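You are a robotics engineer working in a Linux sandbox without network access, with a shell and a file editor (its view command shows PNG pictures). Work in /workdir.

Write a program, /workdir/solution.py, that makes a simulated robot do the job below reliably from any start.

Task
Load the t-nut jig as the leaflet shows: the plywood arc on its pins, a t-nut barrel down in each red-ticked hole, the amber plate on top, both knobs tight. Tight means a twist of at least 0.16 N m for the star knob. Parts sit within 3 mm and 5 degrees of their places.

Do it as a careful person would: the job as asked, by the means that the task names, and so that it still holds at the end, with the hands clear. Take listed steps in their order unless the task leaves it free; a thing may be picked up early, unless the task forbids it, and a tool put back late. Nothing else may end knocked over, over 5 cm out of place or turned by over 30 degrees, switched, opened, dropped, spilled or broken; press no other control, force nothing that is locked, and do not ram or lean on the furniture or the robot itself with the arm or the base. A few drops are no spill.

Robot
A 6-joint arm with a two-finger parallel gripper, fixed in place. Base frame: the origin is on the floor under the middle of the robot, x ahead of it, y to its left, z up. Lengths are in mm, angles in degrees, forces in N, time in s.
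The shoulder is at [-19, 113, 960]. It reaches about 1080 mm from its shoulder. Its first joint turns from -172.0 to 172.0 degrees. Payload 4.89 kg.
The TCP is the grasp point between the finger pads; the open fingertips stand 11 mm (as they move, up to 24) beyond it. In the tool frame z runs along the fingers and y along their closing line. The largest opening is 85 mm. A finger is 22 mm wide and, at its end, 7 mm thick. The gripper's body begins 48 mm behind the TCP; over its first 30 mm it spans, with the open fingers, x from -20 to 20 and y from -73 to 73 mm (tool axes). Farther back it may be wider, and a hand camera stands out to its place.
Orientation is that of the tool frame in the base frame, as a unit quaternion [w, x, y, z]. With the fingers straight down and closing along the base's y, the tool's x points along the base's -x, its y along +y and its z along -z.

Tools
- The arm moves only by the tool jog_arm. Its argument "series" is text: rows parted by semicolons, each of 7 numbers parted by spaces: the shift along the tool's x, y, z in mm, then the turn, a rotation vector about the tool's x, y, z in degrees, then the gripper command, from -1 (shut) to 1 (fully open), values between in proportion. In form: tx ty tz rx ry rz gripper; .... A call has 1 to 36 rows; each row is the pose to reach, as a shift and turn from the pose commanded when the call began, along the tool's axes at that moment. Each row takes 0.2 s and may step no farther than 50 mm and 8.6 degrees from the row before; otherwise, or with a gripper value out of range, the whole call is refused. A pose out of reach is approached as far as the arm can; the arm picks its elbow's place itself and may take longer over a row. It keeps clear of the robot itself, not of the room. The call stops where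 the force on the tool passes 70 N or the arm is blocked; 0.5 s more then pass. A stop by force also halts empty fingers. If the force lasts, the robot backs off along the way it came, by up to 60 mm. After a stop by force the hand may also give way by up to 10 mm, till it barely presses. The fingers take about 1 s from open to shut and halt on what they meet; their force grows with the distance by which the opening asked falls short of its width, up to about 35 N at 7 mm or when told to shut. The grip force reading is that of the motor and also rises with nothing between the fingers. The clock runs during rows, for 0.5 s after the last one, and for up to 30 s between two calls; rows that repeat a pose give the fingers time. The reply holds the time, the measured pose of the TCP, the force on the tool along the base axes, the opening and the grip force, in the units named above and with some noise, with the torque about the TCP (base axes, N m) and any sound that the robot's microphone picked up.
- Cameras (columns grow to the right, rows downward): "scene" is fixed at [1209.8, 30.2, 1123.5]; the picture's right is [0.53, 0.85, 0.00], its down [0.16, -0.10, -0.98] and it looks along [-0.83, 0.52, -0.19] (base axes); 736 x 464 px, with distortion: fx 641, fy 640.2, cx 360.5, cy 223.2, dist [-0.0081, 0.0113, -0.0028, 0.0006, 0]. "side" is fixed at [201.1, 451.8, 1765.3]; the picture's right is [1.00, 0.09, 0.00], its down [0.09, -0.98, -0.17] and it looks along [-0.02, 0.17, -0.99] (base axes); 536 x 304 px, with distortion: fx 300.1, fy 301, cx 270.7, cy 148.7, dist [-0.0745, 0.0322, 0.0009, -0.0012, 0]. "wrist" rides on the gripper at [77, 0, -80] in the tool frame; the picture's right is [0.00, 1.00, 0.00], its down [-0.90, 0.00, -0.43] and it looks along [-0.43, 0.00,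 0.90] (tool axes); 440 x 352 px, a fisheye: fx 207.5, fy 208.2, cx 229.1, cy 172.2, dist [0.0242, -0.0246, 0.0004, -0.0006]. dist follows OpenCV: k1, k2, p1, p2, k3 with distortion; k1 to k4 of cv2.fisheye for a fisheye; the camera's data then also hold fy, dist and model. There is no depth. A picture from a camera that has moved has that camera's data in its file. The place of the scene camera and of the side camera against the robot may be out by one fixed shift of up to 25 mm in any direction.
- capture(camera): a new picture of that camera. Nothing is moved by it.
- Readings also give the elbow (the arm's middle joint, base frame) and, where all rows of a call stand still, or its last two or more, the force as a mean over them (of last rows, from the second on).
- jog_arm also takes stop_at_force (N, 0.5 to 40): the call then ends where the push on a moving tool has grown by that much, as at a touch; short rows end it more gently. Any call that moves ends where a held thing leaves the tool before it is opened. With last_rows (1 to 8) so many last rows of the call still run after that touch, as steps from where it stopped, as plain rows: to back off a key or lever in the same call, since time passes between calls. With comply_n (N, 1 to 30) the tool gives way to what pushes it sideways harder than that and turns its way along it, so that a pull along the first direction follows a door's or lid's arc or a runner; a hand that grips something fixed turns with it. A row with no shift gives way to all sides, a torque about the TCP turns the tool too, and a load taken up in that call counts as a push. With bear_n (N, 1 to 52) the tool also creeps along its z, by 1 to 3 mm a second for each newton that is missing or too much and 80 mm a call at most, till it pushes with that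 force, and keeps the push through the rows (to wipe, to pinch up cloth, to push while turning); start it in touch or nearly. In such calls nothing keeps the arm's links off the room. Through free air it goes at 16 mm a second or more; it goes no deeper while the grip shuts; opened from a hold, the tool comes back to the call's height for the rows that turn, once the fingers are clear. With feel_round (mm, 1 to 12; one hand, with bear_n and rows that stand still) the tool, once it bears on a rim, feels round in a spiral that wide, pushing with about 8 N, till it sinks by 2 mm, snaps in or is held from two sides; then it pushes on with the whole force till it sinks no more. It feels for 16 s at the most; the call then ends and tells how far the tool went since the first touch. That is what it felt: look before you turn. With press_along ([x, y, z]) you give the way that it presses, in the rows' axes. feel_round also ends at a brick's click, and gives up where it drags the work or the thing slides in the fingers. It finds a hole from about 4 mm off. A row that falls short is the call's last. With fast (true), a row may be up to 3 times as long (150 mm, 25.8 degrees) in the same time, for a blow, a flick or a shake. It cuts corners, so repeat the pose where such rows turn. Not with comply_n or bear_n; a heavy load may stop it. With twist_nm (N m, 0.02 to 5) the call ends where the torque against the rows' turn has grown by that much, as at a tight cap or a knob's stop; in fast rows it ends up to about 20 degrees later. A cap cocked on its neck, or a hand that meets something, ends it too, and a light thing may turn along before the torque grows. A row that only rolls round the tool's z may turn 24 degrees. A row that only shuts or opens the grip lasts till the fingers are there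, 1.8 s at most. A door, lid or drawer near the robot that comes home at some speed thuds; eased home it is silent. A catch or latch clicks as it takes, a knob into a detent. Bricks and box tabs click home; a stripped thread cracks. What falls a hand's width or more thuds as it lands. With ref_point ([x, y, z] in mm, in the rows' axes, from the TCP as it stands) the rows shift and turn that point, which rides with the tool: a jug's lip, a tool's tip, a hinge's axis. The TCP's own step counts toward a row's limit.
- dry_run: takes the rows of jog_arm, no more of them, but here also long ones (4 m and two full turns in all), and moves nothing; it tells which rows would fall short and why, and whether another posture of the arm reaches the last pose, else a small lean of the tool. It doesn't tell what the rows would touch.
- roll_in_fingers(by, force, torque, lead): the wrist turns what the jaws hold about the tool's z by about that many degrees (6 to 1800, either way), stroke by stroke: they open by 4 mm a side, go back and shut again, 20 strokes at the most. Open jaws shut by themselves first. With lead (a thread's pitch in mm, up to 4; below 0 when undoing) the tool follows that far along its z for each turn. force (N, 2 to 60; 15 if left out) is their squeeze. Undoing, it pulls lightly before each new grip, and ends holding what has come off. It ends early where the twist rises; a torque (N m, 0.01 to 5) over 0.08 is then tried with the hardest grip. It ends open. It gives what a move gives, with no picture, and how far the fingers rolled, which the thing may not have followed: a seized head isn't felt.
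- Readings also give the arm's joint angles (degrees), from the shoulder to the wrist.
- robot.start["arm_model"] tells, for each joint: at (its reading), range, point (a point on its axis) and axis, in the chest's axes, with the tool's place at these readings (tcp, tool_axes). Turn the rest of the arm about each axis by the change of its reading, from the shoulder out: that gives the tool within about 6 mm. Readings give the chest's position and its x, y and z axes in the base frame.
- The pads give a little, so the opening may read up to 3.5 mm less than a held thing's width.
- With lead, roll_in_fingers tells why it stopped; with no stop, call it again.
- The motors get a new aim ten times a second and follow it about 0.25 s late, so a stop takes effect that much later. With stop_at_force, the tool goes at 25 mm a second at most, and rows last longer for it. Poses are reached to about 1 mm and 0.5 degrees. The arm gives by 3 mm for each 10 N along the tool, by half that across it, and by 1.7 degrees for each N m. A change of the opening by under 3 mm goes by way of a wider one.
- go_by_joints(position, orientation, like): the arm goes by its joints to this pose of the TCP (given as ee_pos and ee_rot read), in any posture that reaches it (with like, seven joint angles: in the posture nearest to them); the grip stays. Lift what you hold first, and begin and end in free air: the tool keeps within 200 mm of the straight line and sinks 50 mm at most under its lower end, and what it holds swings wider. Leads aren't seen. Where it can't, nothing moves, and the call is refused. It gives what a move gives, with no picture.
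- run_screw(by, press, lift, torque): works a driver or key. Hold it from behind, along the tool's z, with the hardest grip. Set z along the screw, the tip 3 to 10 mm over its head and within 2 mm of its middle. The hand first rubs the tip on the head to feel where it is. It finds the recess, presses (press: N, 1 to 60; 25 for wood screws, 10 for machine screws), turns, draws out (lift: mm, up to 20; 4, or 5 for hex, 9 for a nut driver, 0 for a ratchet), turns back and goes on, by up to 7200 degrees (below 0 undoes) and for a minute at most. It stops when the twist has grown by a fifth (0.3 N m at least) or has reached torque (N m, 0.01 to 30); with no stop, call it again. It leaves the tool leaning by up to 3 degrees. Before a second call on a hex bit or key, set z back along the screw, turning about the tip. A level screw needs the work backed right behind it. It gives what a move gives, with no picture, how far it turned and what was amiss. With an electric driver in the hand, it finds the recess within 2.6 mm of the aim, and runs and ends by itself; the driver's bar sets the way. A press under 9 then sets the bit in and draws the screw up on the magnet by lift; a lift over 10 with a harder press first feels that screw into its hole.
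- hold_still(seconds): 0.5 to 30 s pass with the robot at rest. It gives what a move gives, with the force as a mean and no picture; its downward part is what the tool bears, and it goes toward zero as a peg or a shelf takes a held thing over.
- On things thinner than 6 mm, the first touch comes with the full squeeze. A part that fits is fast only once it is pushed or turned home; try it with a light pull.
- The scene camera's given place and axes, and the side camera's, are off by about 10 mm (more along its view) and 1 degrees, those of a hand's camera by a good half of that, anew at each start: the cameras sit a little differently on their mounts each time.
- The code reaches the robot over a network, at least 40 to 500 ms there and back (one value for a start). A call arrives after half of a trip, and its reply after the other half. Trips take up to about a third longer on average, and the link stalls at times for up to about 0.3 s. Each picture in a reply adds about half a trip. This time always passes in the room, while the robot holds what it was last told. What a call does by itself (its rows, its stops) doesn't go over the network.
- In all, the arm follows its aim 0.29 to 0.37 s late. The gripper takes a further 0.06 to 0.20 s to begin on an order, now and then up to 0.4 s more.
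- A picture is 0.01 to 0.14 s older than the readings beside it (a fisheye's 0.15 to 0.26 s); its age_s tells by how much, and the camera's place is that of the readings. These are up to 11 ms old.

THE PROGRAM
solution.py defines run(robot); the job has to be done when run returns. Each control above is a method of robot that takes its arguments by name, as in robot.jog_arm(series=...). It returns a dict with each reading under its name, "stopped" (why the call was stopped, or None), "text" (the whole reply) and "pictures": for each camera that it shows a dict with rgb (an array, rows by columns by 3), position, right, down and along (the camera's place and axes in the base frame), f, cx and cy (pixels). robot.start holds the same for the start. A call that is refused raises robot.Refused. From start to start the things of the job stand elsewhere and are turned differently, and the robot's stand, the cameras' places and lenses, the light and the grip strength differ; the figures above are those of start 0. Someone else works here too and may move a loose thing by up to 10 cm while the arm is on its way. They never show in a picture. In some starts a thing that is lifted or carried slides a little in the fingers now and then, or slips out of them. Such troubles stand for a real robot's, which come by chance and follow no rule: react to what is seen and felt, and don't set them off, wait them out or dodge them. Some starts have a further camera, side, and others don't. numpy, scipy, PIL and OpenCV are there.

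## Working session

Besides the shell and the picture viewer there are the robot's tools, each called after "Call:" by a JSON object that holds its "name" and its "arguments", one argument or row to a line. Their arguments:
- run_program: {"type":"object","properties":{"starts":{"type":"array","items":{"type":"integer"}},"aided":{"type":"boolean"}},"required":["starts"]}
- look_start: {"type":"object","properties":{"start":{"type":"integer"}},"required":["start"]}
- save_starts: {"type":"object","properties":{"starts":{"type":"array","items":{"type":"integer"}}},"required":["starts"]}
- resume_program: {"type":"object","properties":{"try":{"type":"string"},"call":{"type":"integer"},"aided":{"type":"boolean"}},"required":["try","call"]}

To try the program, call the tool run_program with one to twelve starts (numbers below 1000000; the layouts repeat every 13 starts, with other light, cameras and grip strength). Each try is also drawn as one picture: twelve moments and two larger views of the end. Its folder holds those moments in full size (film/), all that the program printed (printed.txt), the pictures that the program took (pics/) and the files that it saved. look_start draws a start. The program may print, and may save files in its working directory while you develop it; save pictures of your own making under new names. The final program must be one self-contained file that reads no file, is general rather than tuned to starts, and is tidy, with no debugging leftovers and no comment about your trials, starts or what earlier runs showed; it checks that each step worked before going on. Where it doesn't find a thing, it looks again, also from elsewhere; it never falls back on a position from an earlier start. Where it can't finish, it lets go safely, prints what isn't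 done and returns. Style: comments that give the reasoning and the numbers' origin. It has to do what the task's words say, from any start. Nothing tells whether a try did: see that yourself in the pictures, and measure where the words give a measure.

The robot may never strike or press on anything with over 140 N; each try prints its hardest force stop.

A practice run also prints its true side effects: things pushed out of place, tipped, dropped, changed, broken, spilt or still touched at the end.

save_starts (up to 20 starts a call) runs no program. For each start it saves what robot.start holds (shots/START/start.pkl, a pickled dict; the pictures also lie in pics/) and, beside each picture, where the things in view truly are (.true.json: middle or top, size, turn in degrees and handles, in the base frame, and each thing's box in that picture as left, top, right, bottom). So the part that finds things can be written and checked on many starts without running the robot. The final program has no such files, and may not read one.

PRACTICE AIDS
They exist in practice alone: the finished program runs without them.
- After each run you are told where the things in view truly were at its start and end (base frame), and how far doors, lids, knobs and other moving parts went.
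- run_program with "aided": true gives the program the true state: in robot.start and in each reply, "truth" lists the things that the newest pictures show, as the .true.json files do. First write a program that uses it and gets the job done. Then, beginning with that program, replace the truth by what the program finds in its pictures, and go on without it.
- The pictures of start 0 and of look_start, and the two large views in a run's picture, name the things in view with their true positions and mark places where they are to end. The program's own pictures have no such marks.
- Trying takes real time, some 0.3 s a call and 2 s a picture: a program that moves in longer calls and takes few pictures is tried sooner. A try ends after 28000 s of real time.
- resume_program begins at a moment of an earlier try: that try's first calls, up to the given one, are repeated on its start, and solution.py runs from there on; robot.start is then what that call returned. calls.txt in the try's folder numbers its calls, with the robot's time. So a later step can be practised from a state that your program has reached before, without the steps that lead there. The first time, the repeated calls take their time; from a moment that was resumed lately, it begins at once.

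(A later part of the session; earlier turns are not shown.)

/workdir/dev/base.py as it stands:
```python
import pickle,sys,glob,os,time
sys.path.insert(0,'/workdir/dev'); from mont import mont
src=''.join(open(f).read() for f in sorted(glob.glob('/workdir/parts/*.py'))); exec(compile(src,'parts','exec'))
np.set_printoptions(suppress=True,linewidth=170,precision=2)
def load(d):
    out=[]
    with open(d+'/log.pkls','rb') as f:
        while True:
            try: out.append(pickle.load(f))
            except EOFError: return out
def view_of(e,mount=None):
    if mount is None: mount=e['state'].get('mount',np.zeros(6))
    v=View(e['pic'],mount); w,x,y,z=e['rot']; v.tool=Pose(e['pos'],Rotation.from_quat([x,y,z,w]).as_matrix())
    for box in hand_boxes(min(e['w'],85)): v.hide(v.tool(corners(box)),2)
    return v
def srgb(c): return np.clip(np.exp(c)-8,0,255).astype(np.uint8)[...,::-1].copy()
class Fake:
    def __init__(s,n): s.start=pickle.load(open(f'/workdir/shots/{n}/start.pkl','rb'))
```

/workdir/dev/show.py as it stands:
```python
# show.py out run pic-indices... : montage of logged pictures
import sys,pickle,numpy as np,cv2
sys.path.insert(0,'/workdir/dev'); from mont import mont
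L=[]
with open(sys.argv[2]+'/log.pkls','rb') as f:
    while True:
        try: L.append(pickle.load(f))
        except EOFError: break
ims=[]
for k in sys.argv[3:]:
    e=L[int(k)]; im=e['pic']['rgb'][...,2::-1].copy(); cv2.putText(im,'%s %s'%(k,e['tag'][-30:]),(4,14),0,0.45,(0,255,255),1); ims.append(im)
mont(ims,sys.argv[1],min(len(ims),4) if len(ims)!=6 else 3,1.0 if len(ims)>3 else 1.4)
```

Call:
{"name": "run_program", "arguments": {
  "starts": [26,27,28,29,30,31,32,33,34,35,36,37],
  "aided": true
}}

```text
start 26: the program ran to its end; ended at 1584 s after 598 calls; force stops 0; side effects: none; picture: runs/014_start26/film.png
truly, at the start (base frame, mm): drilled plywood arc middle [-5.0, 595.0, 747.0], turned 5.0 degrees; long t-nut middle [152.0, 571.0, 747.0], turned 85.0 degrees; long t-nut middle [102.0, 555.0, 748.0], turned 55.0 degrees; long t-nut middle [108.0, 621.0, 748.0], turned 160.0 degrees; long t-nut middle [164.0, 535.0, 747.0], turned 126.0 degrees; long t-nut middle [-25.0, 679.0, 748.0], turned 130.0 degrees; long t-nut middle [112.0, 859.0, 748.0], turned -41.0 degrees; amber pressure plate middle [301.0, 565.0, 745.0], turned 177.0 degrees; star knob middle [475.0, 862.0, 753.0], turned -97.0 degrees; star knob middle [192.0, 645.0, 753.0], turned 15.0 degrees
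truly, at the end (base frame, mm): drilled plywood arc middle [150.0, 764.0, 765.0], turned 0.0 degrees; long t-nut middle [195.0, 752.0, 774.0], turned 125.0 degrees; long t-nut middle [104.0, 752.0, 774.0], turned 55.0 degrees; long t-nut middle [94.0, 775.0, 774.0], turned -169.0 degrees; long t-nut middle [149.0, 799.0, 774.0], turned 89.0 degrees; long t-nut middle [205.0, 775.0, 774.0], turned -163.0 degrees; long t-nut middle [149.0, 774.0, 774.0], turned -57.0 degrees; amber pressure plate middle [150.0, 773.0, 786.0], turned 180.0 degrees; star knob middle [266.0, 773.0, 805.0], turned -88.0 degrees; star knob middle [34.0, 773.0, 805.0], turned 30.0 degrees; t-nut board middle [-85.0, 788.0, 749.0], turned 0.0 degrees; leaflet middle [269.0, 1035.0, 873.0], turned 9.0 degrees
Looking again: the t-nut is no longer where it was.
real 4127 sim 1584 pics 161

start 27: the simulator could not run this start; take another

start 28: the program ran to its end; ended at 1517 s after 691 calls; force stops 0; side effects: tj knob0 is still touched; picture: runs/014_start28/film.png
truly, at the start (base frame, mm): drilled plywood arc middle [128.0, 680.0, 747.0], turned 1.0 degrees; long t-nut middle [341.0, 636.0, 748.0], turned -61.0 degrees; long t-nut middle [15.0, 844.0, 748.0], turned -176.0 degrees; long t-nut middle [180.0, 578.0, 748.0], turned -98.0 degrees; long t-nut middle [316.0, 564.0, 748.0], turned 176.0 degrees; long t-nut middle [247.0, 886.0, 748.0], turned 160.0 degrees; long t-nut middle [352.0, 720.0, 748.0], turned 42.0 degrees; amber pressure plate middle [562.0, 628.0, 745.0], turned 4.0 degrees; star knob middle [571.0, 843.0, 753.0], turned -9.0 degrees; star knob middle [615.0, 771.0, 753.0], turned 103.0 degrees; padauk wedge middle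 [-355.0, 793.0, 752.0], turned 0.0 degrees
truly, at the end (base frame, mm): drilled plywood arc middle [350.0, 814.0, 765.0], turned 0.0 degrees; long t-nut middle [350.0, 823.0, 774.0], turned -61.0 degrees; long t-nut middle [395.0, 802.0, 774.0], turned 154.0 degrees; long t-nut middle [305.0, 802.0, 774.0], turned -97.0 degrees; long t-nut middle [295.0, 825.0, 774.0], turned -138.0 degrees; long t-nut middle [406.0, 825.0, 774.0], turned 131.0 degrees; long t-nut middle [350.0, 849.0, 774.0], turned 56.0 degrees; amber pressure plate middle [350.0, 823.0, 786.0], turned 0.0 degrees; star knob middle [506.0, 672.0, 784.0], turned -13.0 degrees; star knob middle [234.0, 823.0, 805.0], turned 154.0 degrees; black spacer middle [780.0, 711.0, 765.0], turned 0.0 degrees; end bushing middle [780.0, 759.0, 767.0], turned 0.0 degrees; left peg board middle [780.0, 783.0, 760.0], turned 0.0 degrees; middle bushing middle [780.0, 807.0, 770.0], turned 0.0 degrees; purple pen blank middle [780.0, 855.0, 784.0], turned 0.0 degrees; leaflet middle [436.0, 1056.0, 873.0], turned -3.0 degrees
Looking again: the hand has no room or no reach there.
Looking again: the hand has no room or no reach there.
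Looking again: the hand has no room or no reach there.
Looking again: the hand has no room or no reach there.
Looking again: the hand has no room or no reach there.
Looking again: the hand has no room or no reach there.
Looking again: the hand has no room or no reach there.
Looking again: the hand has no room or no reach there.
Traceback (most recent call last):
  File "solution.py", line 1630, in run
    try: _run(Spy(robot))
         ~~~~^^^^^^^^^^^^
  File "solution.py", line 1555, in run
    Job(Arm(robot)).work()
    ~~~~~~~~~~~~~~~~~~~~^^
  File "solution.py", line 1550, in work
    self.load(Knob, Pose(jig(at_height(stud, plate + PLATE_THICK)), jig.axes))
    ~~~~~~~~~^^^^^^^^^^^^^^^^^^^^^^^^^^^^^^^^^^^^^^^^^^^^^^^^^^^^^^^^^^^^^^^^^
  File "solution.py", line 1602, in g
    try: r=f(self,*a,**k)
           ~^^^^^^^^^^^^^
  File "solution.py", line 1539, in load
    raise Trouble('the %s could not be loaded' % kind.name)
<run_path>.Trouble: the star knob could not be loaded

real 4146 sim 1517 pics 179

start 29: the simulator could not run this start; take another

start 30: the program ran to its end; ended at 1100 s after 381 calls; force stops 0; side effects: none; picture: runs/014_start30/film.png
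truly, at the start (base frame, mm): drilled plywood arc middle [645.0, -332.0, 747.0], turned -139.0 degrees; long t-nut middle [730.0, -448.0, 747.0], turned -97.0 degrees; long t-nut middle [600.0, -248.0, 748.0], turned 156.0 degrees; long t-nut middle [479.0, -361.0, 748.0], turned -30.0 degrees; long t-nut middle [851.0, -287.0, 748.0], turned -77.0 degrees; long t-nut middle [801.0, -274.0, 748.0], turned 117.0 degrees; long t-nut middle [707.0, -541.0, 748.0], turned 29.0 degrees; amber pressure plate middle [344.0, -593.0, 745.0], turned -163.0 degrees; star knob middle [475.0, -736.0, 753.0], turned 144.0 degrees; star knob middle [386.0, -779.0, 753.0], turned -13.0 degrees
truly, at the end (base frame, mm): drilled plywood arc middle [611.0, -540.0, 765.0], turned -135.0 degrees; long t-nut middle [579.0, -587.0, 774.0], turned -20.0 degrees; long t-nut middle [658.0, -509.0, 774.0], turned 142.0 degrees; long t-nut middle [635.0, -499.0, 774.0], turned -43.0 degrees; long t-nut middle [570.0, -563.0, 774.0], turned -106.0 degrees; long t-nut middle [617.0, -547.0, 774.0], turned 86.0 degrees; long t-nut middle [636.0, -564.0, 774.0], turned 29.0 degrees; amber pressure plate middle [618.0, -546.0, 786.0], turned -135.0 degrees; star knob middle [535.0, -629.0, 805.0], turned 153.0 degrees; star knob middle [699.0, -464.0, 805.0], turned 18.0 degrees; t-nut board middle [794.0, -391.0, 749.0], turned -135.0 degrees; leaflet middle [769.0, -764.0, 873.0], turned -125.0 degrees
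real 3565 sim 1100 pics 97

start 31: the program ran to its end; ended at 1045 s after 363 calls; force stops 0; side effects: none; picture: runs/014_start31/film.png
truly, at the start (base frame, mm): drilled plywood arc middle [598.0, -584.0, 747.0], turned 169.0 degrees; long t-nut middle [506.0, -683.0, 748.0], turned 164.0 degrees; long t-nut middle [574.0, -531.0, 748.0], turned 167.0 degrees; long t-nut middle [721.0, -688.0, 748.0], turned 95.0 degrees; long t-nut middle [554.0, -708.0, 748.0], turned 106.0 degrees; long t-nut middle [688.0, -637.0, 748.0], turned 162.0 degrees; long t-nut middle [418.0, -574.0, 748.0], turned 34.0 degrees; amber pressure plate middle [190.0, -593.0, 745.0], turned 1.0 degrees; star knob middle [79.0, -785.0, 753.0], turned -13.0 degrees; star knob middle [378.0, -652.0, 753.0], turned -146.0 degrees
truly, at the end (base frame, mm): drilled plywood arc middle [400.0, -764.0, 765.0], turned 180.0 degrees; long t-nut middle [400.0, -773.0, 774.0], turned -166.0 degrees; long t-nut middle [455.0, -775.0, 774.0], turned 153.0 degrees; long t-nut middle [344.0, -776.0, 774.0], turned 51.0 degrees; long t-nut middle [399.0, -799.0, 774.0], turned 14.0 degrees; long t-nut middle [354.0, -752.0, 774.0], turned 149.0 degrees; long t-nut middle [446.0, -752.0, 774.0], turned 34.0 degrees; amber pressure plate middle [400.0, -772.0, 786.0], turned 0.0 degrees; star knob middle [284.0, -773.0, 805.0], turned 0.0 degrees; star knob middle [516.0, -773.0, 805.0], turned -149.0 degrees; t-nut board middle [635.0, -788.0, 749.0], turned 180.0 degrees; leaflet middle [268.0, -996.0, 873.0], turned 178.0 degrees
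real 3491 sim 1044 pics 94

start 32: the program ran to its end; ended at 1151 s after 393 calls; force stops 0; side effects: none; picture: runs/014_start32/film.png
truly, at the start (base frame, mm): drilled plywood arc middle [232.0, 613.0, 747.0], turned 2.0 degrees; long t-nut middle [340.0, 525.0, 748.0], turned 139.0 degrees; long t-nut middle [315.0, 850.0, 748.0], turned -44.0 degrees; long t-nut middle [15.0, 716.0, 748.0], turned -146.0 degrees; long t-nut middle [454.0, 657.0, 748.0], turned 161.0 degrees; long t-nut middle [137.0, 664.0, 748.0], turned 176.0 degrees; long t-nut middle [219.0, 556.0, 748.0], turned 17.0 degrees; amber pressure plate middle [555.0, 590.0, 745.0], turned 1.0 degrees; star knob middle [549.0, 789.0, 753.0], turned -81.0 degrees; star knob middle [454.0, 870.0, 753.0], turned -95.0 degrees; t-nut board middle [115.0, 788.0, 749.0], turned 0.0 degrees
truly, at the end (base frame, mm): drilled plywood arc middle [350.0, 764.0, 765.0], turned 0.0 degrees; long t-nut middle [294.0, 775.0, 774.0], turned -176.0 degrees; long t-nut middle [406.0, 776.0, 774.0], turned -57.0 degrees; long t-nut middle [350.0, 799.0, 774.0], turned -159.0 degrees; long t-nut middle [395.0, 752.0, 774.0], turned 161.0 degrees; long t-nut middle [350.0, 774.0, 774.0], turned 163.0 degrees; long t-nut middle [304.0, 752.0, 774.0], turned 17.0 degrees; amber pressure plate middle [350.0, 773.0, 786.0], turned 0.0 degrees; star knob middle [234.0, 773.0, 805.0], turned -44.0 degrees; star knob middle [466.0, 773.0, 805.0], turned -71.0 degrees; t-nut board middle [115.0, 788.0, 749.0], turned 0.0 degrees; leaflet middle [399.0, 1059.0, 873.0], turned -6.0 degrees
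real 3621 sim 1151 pics 99

start 33: the simulator could not run this start; take another

start 34: the program did not end by itself; ended at 480 s after 259 calls; force stops 0; side effects: none; picture: runs/014_start34/film.png
truly, at the start (base frame, mm): drilled plywood arc middle [423.0, 357.0, 747.0], turned -48.0 degrees; long t-nut middle [588.0, 612.0, 748.0], turned -115.0 degrees; long t-nut middle [470.0, 577.0, 748.0], turned -59.0 degrees; long t-nut middle [457.0, 206.0, 748.0], turned -82.0 degrees; long t-nut middle [549.0, 204.0, 748.0], turned 171.0 degrees; long t-nut middle [436.0, 459.0, 748.0], turned 100.0 degrees; long t-nut middle [418.0, 564.0, 748.0], turned 147.0 degrees; amber pressure plate middle [750.0, 84.0, 745.0], turned 162.0 degrees; star knob middle [874.0, 236.0, 753.0], turned -56.0 degrees; star knob middle [830.0, 307.0, 753.0], turned 126.0 degrees; black spacer middle [913.0, -49.0, 765.0], turned -45.0 degrees
truly, at the end (base frame, mm): drilled plywood arc middle [681.0, 328.0, 765.0], turned -45.0 degrees; long t-nut middle [588.0, 612.0, 748.0], turned -115.0 degrees; long t-nut middle [470.0, 577.0, 748.0], turned -59.0 degrees; long t-nut middle [641.0, 351.0, 774.0], turned -83.0 degrees; long t-nut middle [532.0, 300.0, 747.0], turned 85.0 degrees; long t-nut middle [436.0, 459.0, 748.0], turned 100.0 degrees; long t-nut middle [418.0, 564.0, 748.0], turned 147.0 degrees; amber pressure plate middle [750.0, 84.0, 745.0], turned 162.0 degrees; star knob middle [874.0, 236.0, 753.0], turned -56.0 degrees; star knob middle [830.0, 307.0, 753.0], turned 126.0 degrees; t-nut board middle [532.0, 511.0, 749.0], turned -45.0 degrees; leaflet middle [834.0, 495.0, 873.0], turned -44.0 degrees
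Looking again: the t-nut is no longer where it was.

start 35: the program ran to its end; ended at 1330 s after 679 calls; force stops 0; side effects: none; picture: runs/014_start35/film.png
truly, at the start (base frame, mm): drilled plywood arc middle [43.0, 593.0, 747.0], turned 180.0 degrees; long t-nut middle [275.0, 503.0, 748.0], turned 129.0 degrees; long t-nut middle [201.0, 816.0, 748.0], turned -135.0 degrees; long t-nut middle [138.0, 680.0, 748.0], turned -10.0 degrees; long t-nut middle [190.0, 549.0, 748.0], turned -78.0 degrees; long t-nut middle [133.0, 510.0, 748.0], turned -20.0 degrees; long t-nut middle [152.0, 765.0, 747.0], turned 66.0 degrees; amber pressure plate middle [505.0, 541.0, 745.0], turned -10.0 degrees; star knob middle [496.0, 752.0, 753.0], turned -155.0 degrees; star knob middle [471.0, 631.0, 753.0], turned 23.0 degrees
truly, at the end (base frame, mm): drilled plywood arc middle [300.0, 714.0, 765.0], turned 0.0 degrees; long t-nut middle [245.0, 725.0, 774.0], turned 174.0 degrees; long t-nut middle [346.0, 702.0, 774.0], turned -148.0 degrees; long t-nut middle [300.0, 748.0, 774.0], turned 51.0 degrees; long t-nut middle [300.0, 723.0, 774.0], turned -92.0 degrees; long t-nut middle [255.0, 702.0, 774.0], turned -21.0 degrees; long t-nut middle [356.0, 725.0, 774.0], turned -160.0 degrees; amber pressure plate middle [310.0, 808.0, 745.0], turned 1.0 degrees; star knob middle [496.0, 752.0, 753.0], turned -155.0 degrees; star knob middle [507.0, 689.0, 753.0], turned 26.0 degrees; purple pen blank middle [730.0, 755.0, 784.0], turned 0.0 degrees; middle bushing middle [730.0, 707.0, 770.0], turned 0.0 degrees; left peg board middle [730.0, 683.0, 760.0], turned 0.0 degrees; end bushing middle [730.0, 659.0, 767.0], turned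 0.0 degrees; black spacer middle [730.0, 611.0, 765.0], turned 0.0 degrees; leaflet middle [276.0, 964.0, 873.0], turned 1.0 degrees
Looking again: the held thing left the tool.
A amber plate is passed over: the hand has no room or no reach there.
Looking again: no amber plate can be taken.
A amber plate is passed over: the hand has no room or no reach there.
Looking again: no amber plate can be taken.
A amber plate is passed over: the hand has no room or no reach there.
Looking again: no amber plate can be taken.
A amber plate is passed over: the hand has no room or no reach there.
Looking again: no amber plate can be taken.
A amber plate is passed over: the hand has no room or no reach there.
Looking again: no amber plate can be taken.
A amber plate is passed over: the hand has no room or no reach there.
Looking again: no amber plate can be taken.
A amber plate is passed over: the hand has no room or no reach there.
Looking again: no amber plate can be taken.
Traceback (most recent call last):
  File "solution.py", line 1630, in run
    try: _run(Spy(robot))
         ~~~~^^^^^^^^^^^^
  File "solution.py", line 1555, in run
    Job(Arm(robot)).work()
    ~~~~~~~~~~~~~~~~~~~~^^
  File "solution.py", line 1548, in work
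    self.load(Plate, Pose(jig(at_height(STUDS.mean(axis=0), plate)), jig.axes))
    ~~~~~~~~~^^^^^^^^^^^^^^^^^^^^^^^^^^^^^^^^^^^^^^^^^^^^^^^^^^^^^^^^^^^^^^^^^^
  File "solution.py", line 1602, in g
    try: r=f(self,*a,**k)
           ~^^^^^^^^^^^^^
  File "solution.py", line 1539, in load
    raise Trouble('the %s could not be loaded' % kind.name)
<run_path>.Trouble: the amber plate could not be loaded

real 3997 sim 1330 pics 194

start 36: the program ran to its end; ended at 1304 s after 488 calls; force stops 0; side effects: none; picture: runs/014_start36/film.png
truly, at the start (base frame, mm): drilled plywood arc middle [86.0, 615.0, 747.0], turned -7.0 degrees; long t-nut middle [-89.0, 832.0, 748.0], turned -169.0 degrees; long t-nut middle [57.0, 887.0, 748.0], turned 151.0 degrees; long t-nut middle [241.0, 857.0, 748.0], turned 109.0 degrees; long t-nut middle [310.0, 626.0, 747.0], turned 163.0 degrees; long t-nut middle [-85.0, 790.0, 748.0], turned -175.0 degrees; long t-nut middle [102.0, 842.0, 748.0], turned 101.0 degrees; amber pressure plate middle [440.0, 597.0, 745.0], turned 5.0 degrees; star knob middle [566.0, 812.0, 753.0], turned -100.0 degrees; star knob middle [499.0, 730.0, 753.0], turned 162.0 degrees
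truly, at the end (base frame, mm): drilled plywood arc middle [250.0, 764.0, 765.0], turned 0.0 degrees; long t-nut middle [195.0, 775.0, 774.0], turned -153.0 degrees; long t-nut middle [250.0, 799.0, 774.0], turned 136.0 degrees; long t-nut middle [296.0, 752.0, 774.0], turned 5.0 degrees; long t-nut middle [306.0, 775.0, 774.0], turned -82.0 degrees; long t-nut middle [205.0, 751.0, 774.0], turned 171.0 degrees; long t-nut middle [250.0, 773.0, 774.0], turned 86.0 degrees; amber pressure plate middle [250.0, 773.0, 786.0], turned 0.0 degrees; star knob middle [366.0, 773.0, 805.0], turned -88.0 degrees; star knob middle [134.0, 773.0, 805.0], turned -178.0 degrees; t-nut board middle [15.0, 788.0, 749.0], turned 0.0 degrees; leaflet middle [204.0, 1040.0, 873.0], turned -6.0 degrees
Looking again: the hand has no room or no reach there.
real 3871 sim 1304 pics 128

start 37: the simulator could not run this start; take another
```

```bash
cd /workdir; free -m; nproc; cat /sys/fs/cgroup/memory.max /sys/fs/cgroup/memory.events 2>/dev/null; df -h /workdir | tail -1; ls runs | grep 014; for s in 27 29 33 37 34; do echo == $s; ls runs/014_start$s 2>/dev/null | tr '\n' ' '; tail -3 runs/014_start$s/trace.txt 2>/dev/null| cut -c1-200; tail -3 runs/014_start$s/printed.txt; done
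```

```text
               total        used        free      shared  buff/cache   available
Mem:            3991         412        3402          13         430        3579
Swap:              0           0           0
2
/dev/vda        252G  3.5G   78G   5% /
014_start26
014_start27
014_start28
014_start29
014_start30
014_start31
014_start32
014_start33
014_start34
014_start35
014_start36
014_start37
== 27
log.pkls pics printed.txt solution.py trace.txt    CAND nuts (467,548)0.33 (679,586)0.33 (516,334)0.32 (514,506)0.31 (466,420)0.31 (387,529)0.29 (678,377)0.18 (692,361)0.16 (652,397)0.15 (687,566)0.14 (779,470)0.14 (1178,393)0.14
   > measure Nut@[467.31 548.21 747.68]/0
    < choose [P([467.28 548.21 826.33] rv[  90.   -155.88   -0.  ]) 85.00]  0s
Looking again: the t-nut is no longer where it was.
== 29
log.pkls pics printed.txt solution.py trace.txt     #205 jog_ t422 [965.7 314.4 822.8] yaw 180.14 lean -15.06 side 0.21 w 83.4 F [0.2 0.6 0.1] rows 15   
    #207 pic 65
    < choose [P([975.08 297.76 823.38] rv[-83.33 144.33  10.97]) 85.00]  2382s
Looking again: the plywood arc is no longer where it was.
== 33
log.pkls pics printed.txt solution.py trace.txt    CAND nuts (-89,886)0.34 (213,875)0.34 (342,691)0.31 (133,848)0.31 (333,658)0.58 (349,671)0.25 (568,668)0.16 (321,691)0.18 (228,697)0.18 (151,691)0.17 (280,698)0.17 (189,694)0.17 (452,1054)0.16 (249
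   > measure Nut@[-88.59 886.12 747.43]/0
    < choose [P([-88.63 886.12 826.08] rv[ 115.7  -137.89   -0.  ]) 85.00]  0s
Looking again: the fingers met something beside the t-nut.
== 37
log.pkls pics printed.txt solution.py trace.txt    < measure False  2661s
   > measure Knob@[740.8  246.09 762.76]/0
    < choose [P([740.77 246.09 844.26] rv[  31.26 -177.27   -0.  ]) 85.00]  0s
== 34
calls.txt film film.png log.pkls pics printed.txt solution.py trace.txt     < choose [P([527.67 298.74 826.25] rv[ 90.   155.88   0.  ]) 85.00]  515s
    #257 jog_ t477 [528.  298.6 826.6] yaw 119.90 lean -0.16 side -0.04 w 85.1 F [0.  0.1 0.2] rows 11   
    #259 pic 77
Looking again: the t-nut is no longer where it was.
```

```bash
cd /workdir; grep -E "^ {0,3}(<|>) " runs/014_start31/trace.txt | grep -E "^ {0,3}< |find_jig" | cut -c1-110 | head -70
```

```text
 > find_jig 
 < find_jig P([ 399.92 -760.79  740.43] rv[  0.     0.   179.94])  54s
   < measure True  24s
   < measure True  17s
   < measure True  31s
   < measure True  37s
   < measure True  17s
   < measure True  10s
   < measure True  10s
   < measure True  14s
   < measure True  11s
   < measure True  10s
  < take_stock None  270s
   < choose [P([ 594.98 -598.7   760.93] rv[ 16.67 179.21   0.  ]) 75.00]  0s
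   < present [P([ 399.92 -760.79  758.43] rv[  0.     0.   179.94]) 72.00]  12s
  < insert 72.00  17s
  < release Arc@[ 399.32 -763.2   765.89]/0  2s
  < choose [P([ 449.91 -765.84  848.43] rv[ 90.   155.88   0.  ]) 85.00]  0s
  < choose [P([ 349.91 -765.74  848.43] rv[ 61.56 169.14   0.  ]) 85.00]  0s
  < choose [P([ 349.91 -765.74  848.43] rv[  61.56 -169.14   -0.  ]) 85.00]  0s
  < choose [P([ 449.91 -765.84  848.43] rv[ 115.7  -137.89   -0.  ]) 85.00]  0s
   < strayed [P([ 399.54 -760.85  757.99] rv[ -0.08  -0.28 179.98]) 0.64] of P([ 399.92 -760.79  758.43] rv[  
  < sits True  1s
 < load [V V V]  314s
   < choose [P([ 417.91 -573.9   774.48] rv[ 90.   155.88   0.  ]) 34.00]  0s
   < present [P([ 445.5  -751.77  766.73] rv[ 0.   -0.   -0.06]) 32.00]  4s
  < insert 32.00  10s
  < release Nut@[ 445.83 -751.72  774.72]/0 s56  2s
   < strayed [P([ 445.9  -751.26  766.59] rv[   0.2     0.59 -167.29]) 0.66] of P([ 445.5  -751.77  766.73] rv
  < sits True  0s
 < load [V]  27s
   < choose [P([ 574.26 -530.62  774.22] rv[ 68.88 166.3    0.  ]) 34.00]  0s
   < present [P([ 455.18 -775.19  766.73] rv[ -0.     0.   -15.06]) 32.00]  5s
  < insert 32.00  9s
  < release Nut@[ 455.46 -775.2   774.17]/0 s57  2s
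   < strayed [P([ 455.31 -774.59  766.7 ] rv[   1.06    0.14 -168.63]) 0.61] of P([ 455.18 -775.19  766.73] rv
  < sits True  0s
 < load [V]  24s
   < choose [P([ 505.81 -682.93  774.06] rv[127.28 127.28   0.  ]) 34.00]  0s
   < present [P([ 399.9  -773.46  766.73] rv[-0.   -0.   29.94]) 32.00]  7s
  < insert 32.00  12s
  < release Nut@[ 399.55 -773.46  774.  ]/0 s52  3s
   < strayed [P([ 399.95 -772.74  766.74] rv[   2.69   -0.43 -168.47]) 0.81] of P([ 399.9  -773.46  766.73] rv
  < sits True  0s
 < load [V]  28s
   < choose [P([ 553.68 -707.8   774.22] rv[  23.49 -178.46   -0.  ]) 34.00]  0s
   < present [P([ 399.88 -798.8   766.73] rv[ -0.     0.   -90.06]) 32.00]  8s
  < insert 32.00  13s
  < release Nut@[ 399.2  -798.76  774.17]/0 s56  3s
   < strayed [P([ 399.41 -798.81  766.86] rv[   1.64   -0.45 -168.01]) 0.71] of P([ 399.88 -798.8   766.73] rv
  < sits True  0s
 < load [V]  30s
   < choose [P([ 687.58 -637.03  774.25] rv[ 68.88 166.3    0.  ]) 34.00]  0s
   < present [P([ 354.35 -751.68  766.73] rv[  0.     0.   -15.06]) 32.00]  1185s
  < insert 32.00  1850s
  < release Nut@[ 354.4  -751.89  773.9 ]/0 s53  746s
   < strayed [P([ 353.49 -751.61  767.04] rv[  2.24  -0.11 173.18]) 0.92] of P([ 354.35 -751.68  766.73] rv[  
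  < sits True  0s
 < load [V]  2610s
   < choose [P([ 718.64 -685.32  773.93] rv[ 65.31 157.68  -5.71]) 34.00]  7s
   < measure True  13s
   < choose [P([ 628.01 -574.6   774.38] rv[ 68.88 166.3    0.  ]) 34.00]  0s
  < fetch None  60s
   < present [P([ 344.63 -775.08  766.73] rv[  0.    -0.   -60.06]) 32.00]  8s
  < insert 32.00  18s
  < release Nut@[ 344.82 -775.48  774.23]/0 s55  4s
   < strayed [P([ 344.81 -775.25  766.68] rv[   0.2    -0.16 -164.77]) 0.26] of P([ 344.63 -775.08  766.73] rv
  < sits True  0s
 < load [V]  84s
   < choose [P([ 159.61 -593.21  761.66] rv[ -1.08 179.78  -0.02]) 71.00]  0s
```

```bash
cd /workdir; dmesg 2>/dev/null | grep -i -E "oom|killed" | tail -5; for s in 26 27 28 29 30 31 32 33 34 35 36 37; do echo == $s; grep -n "<!" runs/014_start$s/trace.txt | cut -c1-120 | awk '{k=$2$3$4$5$6$7} !s[k]++' | head -8; done; /usr/bin/time -v python3 dev/f2.py v/s1.png runs/012_start14 2>&1 | grep -E "Maximum res|start"; /usr/bin/time -v python3 dev/base.py 2>&1 | grep "Maximum res"
```

```text
== 26
280:    <! confirm the t-nut is no longer where it was
281:   <! grasp the t-nut is no longer where it was
282:  <! fetch the t-nut is no longer where it was
== 27
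256:    <! confirm the t-nut is no longer where it was
257:   <! grasp the t-nut is no longer where it was
258:  <! fetch the t-nut is no longer where it was
== 28
609:    <! choose the hand has no room or no reach there
610:   <! present the hand has no room or no reach there
611:  <! insert the hand has no room or no reach there
1037: <! load the star knob could not be loaded
== 29
174:    <! confirm the plywood arc is no longer where it was
175:   <! grasp the plywood arc is no longer where it was
176:  <! fetch the plywood arc is no longer where it was
== 30
== 31
== 32
== 33
305:   <! grasp the fingers met something beside the t-nut
306:  <! fetch the fingers met something beside the t-nut
== 34
253:    <! confirm the t-nut is no longer where it was
254:   <! grasp the t-nut is no longer where it was
255:  <! fetch the t-nut is no longer where it was
== 35
510:   <! present the held thing left the tool
511:  <! insert the held thing left the tool
571:   <! choose the hand has no room or no reach there
572:  <! fetch no amber plate can be taken
939: <! load the amber plate could not be loaded
== 36
396:    <! choose the hand has no room or no reach there
397:   <! present the hand has no room or no reach there
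398:  <! insert the hand has no room or no reach there
== 37
```

```bash
cd /workdir; show(){ echo "== $1"; sed -n "$2p" runs/014_start$1/trace.txt | sed 's/  */ /g' | cut -c1-235; }; show 26 274,280; show 27 250,256; show 29 168,174; show 34 247,253; show 33 296,305; show 36 380,396; show 35 495,511; show 35 540,571
```

```text
== 26
 #217 jog_ t426 [132.9 728.6 827.8] yaw 257.66 lean 0.09 side 0.07 w 34.6 F [-0.6 0.4 0.2] rows 22 
 #218 jog_ t432 [164.9 690.1 807.6] yaw 94.94 lean -0.01 side 0.16 w 34.6 F [-0.8 -0.7 -0.6] rows 22 
 #219 jog_ t433 [166.2 688.5 806.8] yaw 87.57 lean 0.00 side 0.00 w 34.6 F [-0.1 -0.6 0. ] rows 1 
 > confirm Nut@[165.9 687.01 754.63]/63 s14
 #221 pic 66
 < strayed [None inf] of P([165.63 680.19 751.18] rv[-50.67 -48.65 -81.84]) rel TRUE [108.0, 621.0, 748.0] yaw 160.0 tilt 0 0s
 <! confirm the t-nut is no longer where it was
== 27
 > grasp Nut@[422.84 564.17 747.66]/0 s51 P([422.81 564.17 774.01] rv[ 90. -155.88 -0. ]) 34.00
 #198 jog_ t350 [421.9 564. 804.7] yaw 240.10 lean -0.10 side -0.06 w 33.6 F [-0.2 -0.9 -0.2] rows 16 
 > confirm Nut@[422.84 564.17 747.66]/0 s51
 #200 pic 59
 share 0.00
 < strayed [None inf] of P([422.8 564.17 740.01] rv[ 0. 0.01 -0.71]) rel TRUE [467.0, 546.0, 748.0] yaw 170.0 tilt 0 0s
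 <! confirm the t-nut is no longer where it was
== 29
 < choose [P([661.84 211.69 760.17] rv[ 116.05 -137.54 0.05]) 75.00] 0s
 > grasp Arc@[647.58 224.85 746.83]/0 P([661.84 211.69 760.17] rv[ 116.05 -137.54 0.05]) 75.00
 #138 jog_ t291 [662.4 211.4 789.9] yaw 260.34 lean 0.32 side -0.03 w 75.3 F [ 0.5 0.4 -1.2] rows 19 
 > confirm Arc@[647.58 224.85 746.83]/0
 #140 pic 44
 < strayed [None inf] of P([645.25 225.03 739.33] rv[ -0.05 -0.03 -94.69]) rel TRUE [661.0, 290.0, 747.0] yaw -96.0 tilt 0 0s
 <! confirm the plywood arc is no longer where it was
== 34
 > grasp Nut@[549.26 203.86 747.6 ]/0 s53 P([549.23 203.86 773.95] rv[ 23.49 -178.46 -0. ]) 34.00
 #179 jog_ t318 [549. 202.8 806.1] yaw 194.93 lean -0.34 side -0.04 w 33.9 F [ 0.9 -0.5 0.5] rows 5 
 > confirm Nut@[549.26 203.86 747.6 ]/0 s53
 #181 pic 53
 share 0.00
 < strayed [None inf] of P([549.23 203.86 739.95] rv[0. 0. 0.32]) rel TRUE [532.0, 300.0, 747.0] yaw 85.0 tilt 63 0s
 <! confirm the t-nut is no longer where it was
== 33
 > fetch Nut
 < choose [P([343.78 691.13 773.4 ] rv[ 127.28 -127.28 -0. ]) 34.00] 1s
 > grasp Nut@[343.81 687.13 747.04]/0 s48 P([343.78 691.13 773.4 ] rv[ 127.28 -127.28 -0. ]) 34.00
 #209 jog_ t365 [343. 690.7 803.4] yaw -89.84 lean -0.08 side 0.24 w 34.2 F [ 0.8 0.5 -0.8] rows 6 
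 > confirm Nut@[343.81 687.13 747.04]/0 s48
 #211 pic 60
 share 0.80
 < strayed [P([343.97 687.48 739.37] rv[ 0. 0.02 -0.29]) 0.40] of P([343.78 687.13 739.39] rv[ 0.01 0.02 -0.29]) rel P([ 0.19 0.35 -0.02] rv[-0. 0. -0.]) TRUE [345.0, 687.0, 748.0] yaw -137.0 tilt 0 0s
 #212 jog_ t369 [344.4 691.5 780.9] yaw -89.68 lean -0.08 side 0.24 w 34.2 F [-0.3 -0.7 0.8] rows 11 {'comply_n': 20, 'stop_at_force': 6} stopped in row 11: the force on the tool changed by as much as was asked; the commanded pose now 
 <! grasp the fingers met something beside the t-nut
== 36
 #248 jog_ t454 [241.4 856.9 773.3] yaw 254.79 lean 0.03 side -0.41 w 34.6 F [0. 0.1 0. ] rows 10 {'comply_n': 20, 'stop_at_force': 6} 
 > confirm Nut@[241.51 857.14 747.08]/0 s57
 #250 pic 69
 share 0.75
 < strayed [P([241.55 857.18 739.39] rv[-0.01 0.01 -0.32]) 0.10] of P([241.47 857.14 739.43] rv[-0.01 0.01 -0.32]) rel P([ 0.08 0.04 -0.04] rv[-0.01 -0. -0. ]) TRUE [241.0, 857.0, 748.0] yaw 109.0 tilt 0 0s
 #251 jog_ t459 [241.4 856.9 773.4] yaw 254.79 lean 0.03 side -0.41 w 21.3 F [-0.2 -0.3 0.4] rows 2 
 #252 jog_ t461 [241.3 858. 803.7] yaw 254.79 lean 0.03 side -0.41 w 21.3 F [0.2 0.3 0.3] rows 7 {'comply_n': 20} 
 > insert P([295.87 751.91 766.12] rv[ 0. 0. -0.])
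 > present P([295.87 751.91 766.12] rv[ 0. 0. -0.])
 < choose [P([295.8 751.65 800.09] rv[-109.97 142.49 0. ]) 32.00] 0s
 #253 jog_ t463 [242.1 857.2 818.6] yaw 254.79 lean 0.03 side -0.41 w 21.3 F [ 0.4 -0.3 -0.1] rows 1 
 #254 jog_ t465 [295.8 751.3 843.4] yaw 255.30 lean 0.02 side 0.16 w 21.3 F [ 0.1 -0.4 0.3] rows 4 
 #255 jog_ t466 [295. 751.3 828.2] yaw 255.30 lean 0.02 side 0.16 w 21.3 F [-0.2 -0.8 -0.5] rows 1 
 #257 pic 70
 share 0.79
 < strayed [P([295.04 749.94 797.5 ] rv[ 3.9 -1.92 -0.26]) 3.95] of P([294.87 751.57 794.33] rv[ 0.02 0.17 -0.03]) rel P([ 0.16 -1.62 3.17] rv[ 3.89 -2.08 -0.23]) TRUE [295.0, 751.0, 803.0] yaw 110.0 tilt 1 0s
 <! choose the hand has no room or no reach there
== 35
 #309 pic 80
 share 1.00
 < strayed [P([505.37 540.36 739.38] rv[ 0.06 -0.06 170.29]) 0.40] of P([505.5 540.55 739.4 ] rv[ -0.05 -0.04 170.39]) rel P([ 0.1 0.21 -0.02] rv[-0.01 -0.07 -0.1 ]) TRUE [505.0, 541.0, 745.0] yaw -10.0 tilt 0 0s
 #310 jog_ t578 [476.2 545.7 761. ] yaw 170.48 lean 0.22 side -0.13 w 71.5 F [-0.3 -0.8 0.4] rows 11 {'comply_n': 20, 'stop_at_force': 6} 
 > confirm Plate@[505.5 540.55 744.4 ]/0
 #312 pic 81
 share 1.00
 < strayed [P([505.56 540.66 739.39] rv[ 0.03 -0.06 170.29]) 0.28] of P([505.5 540.55 739.4 ] rv[ -0.05 -0.04 170.39]) rel P([-0.04 -0.12 -0.01] rv[-0.01 -0.05 -0.1 ]) TRUE [505.0, 541.0, 745.0] yaw -10.0 tilt 0 0s
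 #313 jog_ t582 [476.2 545.7 761.3] yaw 170.48 lean 0.10 side -0.24 w 58.1 F [-1.2 -0.5 2.5] rows 2 
 #314 jog_ t585 [476.1 546.1 790.3] yaw 170.48 lean 0.33 side -0.14 w 58.1 F [ 0.5 0.6 -2.1] rows 7 {'comply_n': 20} 
 > insert P([300.52 722.95 781.51] rv[ 0. 0. -0.18])
 > present P([300.52 722.95 781.51] rv[ 0. 0. -0.18])
 < choose [P([270.72 723.05 803.26] rv[ 0.29 180. -0. ]) 68.00] 0s
 #315 jog_ t588 [271.4 723.5 841.3] yaw 179.66 lean -0.34 side -0.23 w 7.6 F [ 0.6 -0.9 -0.8] rows 7 stopped in row 7: the held thing left the tool; the commanded pose is now the measured one 
 TEXT t: 588.0 | ee_pos: [271.4, 723.5, 841.3] | ee_rot: [0.003, 0.003, 1.0, -0.002] | contact_force: [0.6, -0.9, -0.8] | ft_torque: [0.02, 0.02, 0.02] | gripper_width: 7.6 | finger_force: 1.0 | joint angles: [63.6, 44.0, 0.0, 73.8, 11
 <! present the held thing left the tool
 <! insert the held thing left the tool
== 35
 #349 pic 91
 < choose [P([399.77 803.64 824.91] rv[ 31.26 177.27 0. ]) 85.00] 0s
 #350 jog_ t650 [399.9 803.8 824.5] yaw 160.19 lean 0.11 side -0.02 w 84.9 F [ 0.2 0.3 -0.1] rows 14 
 #352 pic 92
 < choose [P([219.78 804.21 824.91] rv[ 31.26 177.27 0. ]) 85.00] 0s
 #353 jog_ t654 [219.7 805.1 822.8] yaw 160.30 lean 0.00 side 0.00 w 84.9 F [ 0. -0.1 0.1] rows 5 
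 #355 pic 93
 < locate True Plate@[311. 807.37 745.41]/0 yaw 0.6 TRUE [310.0, 808.0, 745.0] yaw 1.0 tilt 0 1s
 < measure True 25s
 CAND knobs (507,689)1.00 (496,752)1.00 (399,646)0.71 (297,646)0.66 (180,645)0.64 (429,649)0.62 (161,722)0.61 (158,692)0.58 (369,646)0.56
 > measure Knob@[507.44 689.3 752.91]/0
 < choose [P([507.41 689.3 834.41] rv[ 61.56 -169.14 -0. ]) 85.00] 0s
 #356 jog_ t661 [507.2 690.9 834.7] yaw 220.24 lean 0.03 side 0.25 w 84.9 F [ 0.8 -0.4 -1. ] rows 8 
 #358 pic 94
 < choose [P([507.41 689.3 834.41] rv[155.88 -90. 0. ]) 85.00] 0s
 #359 jog_ t666 [507.5 689.6 833.3] yaw -59.75 lean -0.14 side 0.21 w 84.9 F [-0.7 -0.2 -0.4] rows 11 
 #361 pic 95
 < locate True Knob@[508.05 688.7 752.95]/0 s70 yaw -3.8 TRUE [507.0, 689.0, 753.0] yaw 26.0 tilt 0 5s
 < measure True 18s
 > measure Knob@[495.64 752.33 752.91]/0
 < choose [P([495.61 752.33 834.41] rv[ 90. -155.88 -0. ]) 85.00] 0s
 #362 jog_ t678 [495.5 753.2 833.5] yaw 240.10 lean 0.06 side -0.10 w 84.9 F [1.2 0.2 0.3] rows 9 
 #364 pic 96
 < choose [P([495.61 752.33 834.41] rv[ 61.56 169.14 0. ]) 85.00] 0s
 #365 jog_ t684 [495.4 753.7 833.7] yaw 139.87 lean -0.22 side 0.08 w 84.9 F [-0.1 0.6 -0.4] rows 14 
 #367 pic 97
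 < locate True Knob@[496.48 751.67 752.92]/0 s77 yaw -5.4 TRUE [496.0, 752.0, 753.0] yaw -155.0 tilt 0 4s
 < measure True 19s
 CAND nuts (254,792)0.47 (233,792)0.45 (212,792)0.39 (248,638)0.14 (52,901)0.14 (269,641)0.13 (727,803)0.13
 < take_stock None 113s
 > fetch Plate
 <! choose the hand has no room or no reach there
```

```bash
cd /workdir; grep -n -E "CAND|< locate" runs/014_start26/trace.txt | sed 's/  */ /g' | cut -c1-200 | head -40; python3 dev/show.py v/a.png runs/014_start26 33 35 37 66; python3 dev/show.py v/b.png runs/014_start35 81 90 91 93; python3 dev/show.py v/c.png runs/014_start33 60
```

```text
63: < locate True Arc@[ -5.17 594.2 747.12]/0 yaw 5.5 TRUE [-5.0, 595.0, 747.0] yaw 5.0 tilt 0 10s
79: < locate True Plate@[300.21 565.11 744.79]/0 yaw 177.2 TRUE [301.0, 565.0, 745.0] yaw 177.0 tilt 0 1s
81: CAND knobs (190,644)1.00 (473,863)1.00 (10,768)0.58
89: < locate True Knob@[191.72 645.06 752.45]/0 s74 yaw 45.3 TRUE [192.0, 645.0, 753.0] yaw 15.0 tilt 0 24s
98: < locate True Knob@[474.59 861.68 752.52]/0 s72 yaw 52.4 TRUE [475.0, 862.0, 753.0] yaw -97.0 tilt 0 28s
100: CAND nuts (160,531)0.33 (107,621)0.32 (110,861)0.32 (-26,678)0.31 (101,555)0.30 (149,569)0.30 (158,695)0.20 (86,623)0.18 (190,696)0.18 (127,689)0.16 (-83,615)0.15 (101,576)0.15
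108: < locate True Nut@[163.46 534.86 745.62]/62 s38 yaw 60.4 TRUE [164.0, 535.0, 747.0] yaw 126.0 tilt 62 2s
119: < locate True Nut@[163.35 534.13 746.96]/61 s31 yaw 62.2 TRUE [164.0, 535.0, 747.0] yaw 126.0 tilt 62 7s
128: < locate True Nut@[107.78 620.88 746.87]/0 s53 yaw -0.9 TRUE [108.0, 621.0, 748.0] yaw 160.0 tilt 0 3s
139: < locate True Nut@[107.86 620.77 747.04]/0 s51 yaw -1.4 TRUE [108.0, 621.0, 748.0] yaw 160.0 tilt 0 7s
148: < locate True Nut@[111.55 859.03 747.05]/0 s53 yaw 0.6 TRUE [112.0, 859.0, 748.0] yaw -41.0 tilt 0 1s
157: < locate True Nut@[-25.72 679.35 747.22]/0 s28 yaw 2.0 TRUE [-115.0, 669.0, 747.0] yaw -158.0 tilt 62 1s
168: < locate False Nut@[-25.76 679.35 747.22]/0 s11 yaw 0.7 TRUE [-115.0, 669.0, 747.0] yaw -158.0 tilt 62 3s
177: < locate True Nut@[101. 554.86 747.27]/0 s52 yaw -0.5 TRUE [102.0, 555.0, 748.0] yaw 55.0 tilt 0 1s
186: < locate True Nut@[151.61 571.15 746.63]/63 s31 yaw 29.7 TRUE [152.0, 571.0, 747.0] yaw 85.0 tilt 63 1s
197: < locate True Nut@[151.56 570.68 746.63]/63 s23 yaw 23.7 TRUE [152.0, 571.0, 747.0] yaw 85.0 tilt 63 3s
206: < locate True Nut@[162.31 688.96 749.59]/64 s22 yaw -89.7 TRUE [108.0, 621.0, 748.0] yaw 160.0 tilt 0 5s
217: < locate True Nut@[165.9 687.01 754.63]/63 s14 yaw -92.3 TRUE [108.0, 621.0, 748.0] yaw 160.0 tilt 0 5s
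319: < locate True Plate@[299.83 565.33 744.79]/0 yaw 177.2 TRUE [301.0, 565.0, 745.0] yaw 177.0 tilt 0 0s
321: CAND knobs (191,645)1.00 (475,863)1.00 (10,771)0.61
329: < locate True Knob@[191.69 644.99 752.47]/0 s76 yaw 44.6 TRUE [192.0, 645.0, 753.0] yaw 15.0 tilt 0 4s
338: < locate True Knob@[474.67 861.83 752.58]/0 s71 yaw 52.4 TRUE [475.0, 862.0, 753.0] yaw -97.0 tilt 0 4s
340: CAND nuts (-115,668)0.35 (112,861)0.33 (107,623)0.33 (101,555)0.30 (148,569)0.30 (161,531)0.30 (158,698)0.14 (115,690)0.14 (148,548)0.14 (86,690)0.14 (503,998)0.14 (110,840)0.14
348: < locate True Nut@[-109.54 668.82 746.63]/63 s20 yaw -105.7 TRUE [-115.0, 669.0, 747.0] yaw -158.0 tilt 62 1s
359: < locate True Nut@[-115.23 669.07 746.63]/63 s23 yaw -95.7 TRUE [-115.0, 669.0, 747.0] yaw -158.0 tilt 62 3s
368: < locate True Nut@[111.44 859.15 747.15]/0 s53 yaw 0.3 TRUE [112.0, 859.0, 748.0] yaw -41.0 tilt 0 1s
377: < locate True Nut@[107.97 620.77 747.1 ]/0 s53 yaw -0.2 TRUE [108.0, 621.0, 748.0] yaw 160.0 tilt 0 2s
386: < locate True Nut@[100.96 554.74 747.44]/0 s52 yaw -0.7 TRUE [102.0, 555.0, 748.0] yaw 55.0 tilt 0 2s
395: < locate True Nut@[151.48 571.33 746.63]/63 s33 yaw 28.8 TRUE [152.0, 571.0, 747.0] yaw 85.0 tilt 63 1s
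406: < locate True Nut@[151.39 571.08 746.63]/63 s25 yaw 22.6 TRUE [152.0, 571.0, 747.0] yaw 85.0 tilt 63 2s
415: < locate True Nut@[163.28 534.46 745.72]/66 s36 yaw 58.5 TRUE [164.0, 535.0, 747.0] yaw 126.0 tilt 62 3s
426: < locate True Nut@[163.12 534.24 746.51]/62 s28 yaw 59.6 TRUE [164.0, 535.0, 747.0] yaw 126.0 tilt 62 6s
571: < locate True Nut@[ 39.97 575.72 747.38]/0 s53 yaw -0.6 TRUE [41.0, 576.0, 748.0] yaw 104.0 tilt 0 1s
640: < locate True Nut@[ 88.43 575.47 747.18]/0 s54 yaw 1.0 TRUE [89.0, 575.0, 748.0] yaw 127.0 tilt 0 1s
708: < locate True Nut@[-103.14 645.74 747.19]/0 s50 yaw -0.5 TRUE [-102.0, 646.0, 748.0] yaw -135.0 tilt 0 2s
869: < locate True Knob@[401.03 743.29 752.56]/0 s77 yaw -7.5 TRUE [402.0, 743.0, 753.0] yaw -98.0 tilt 0 4s
```

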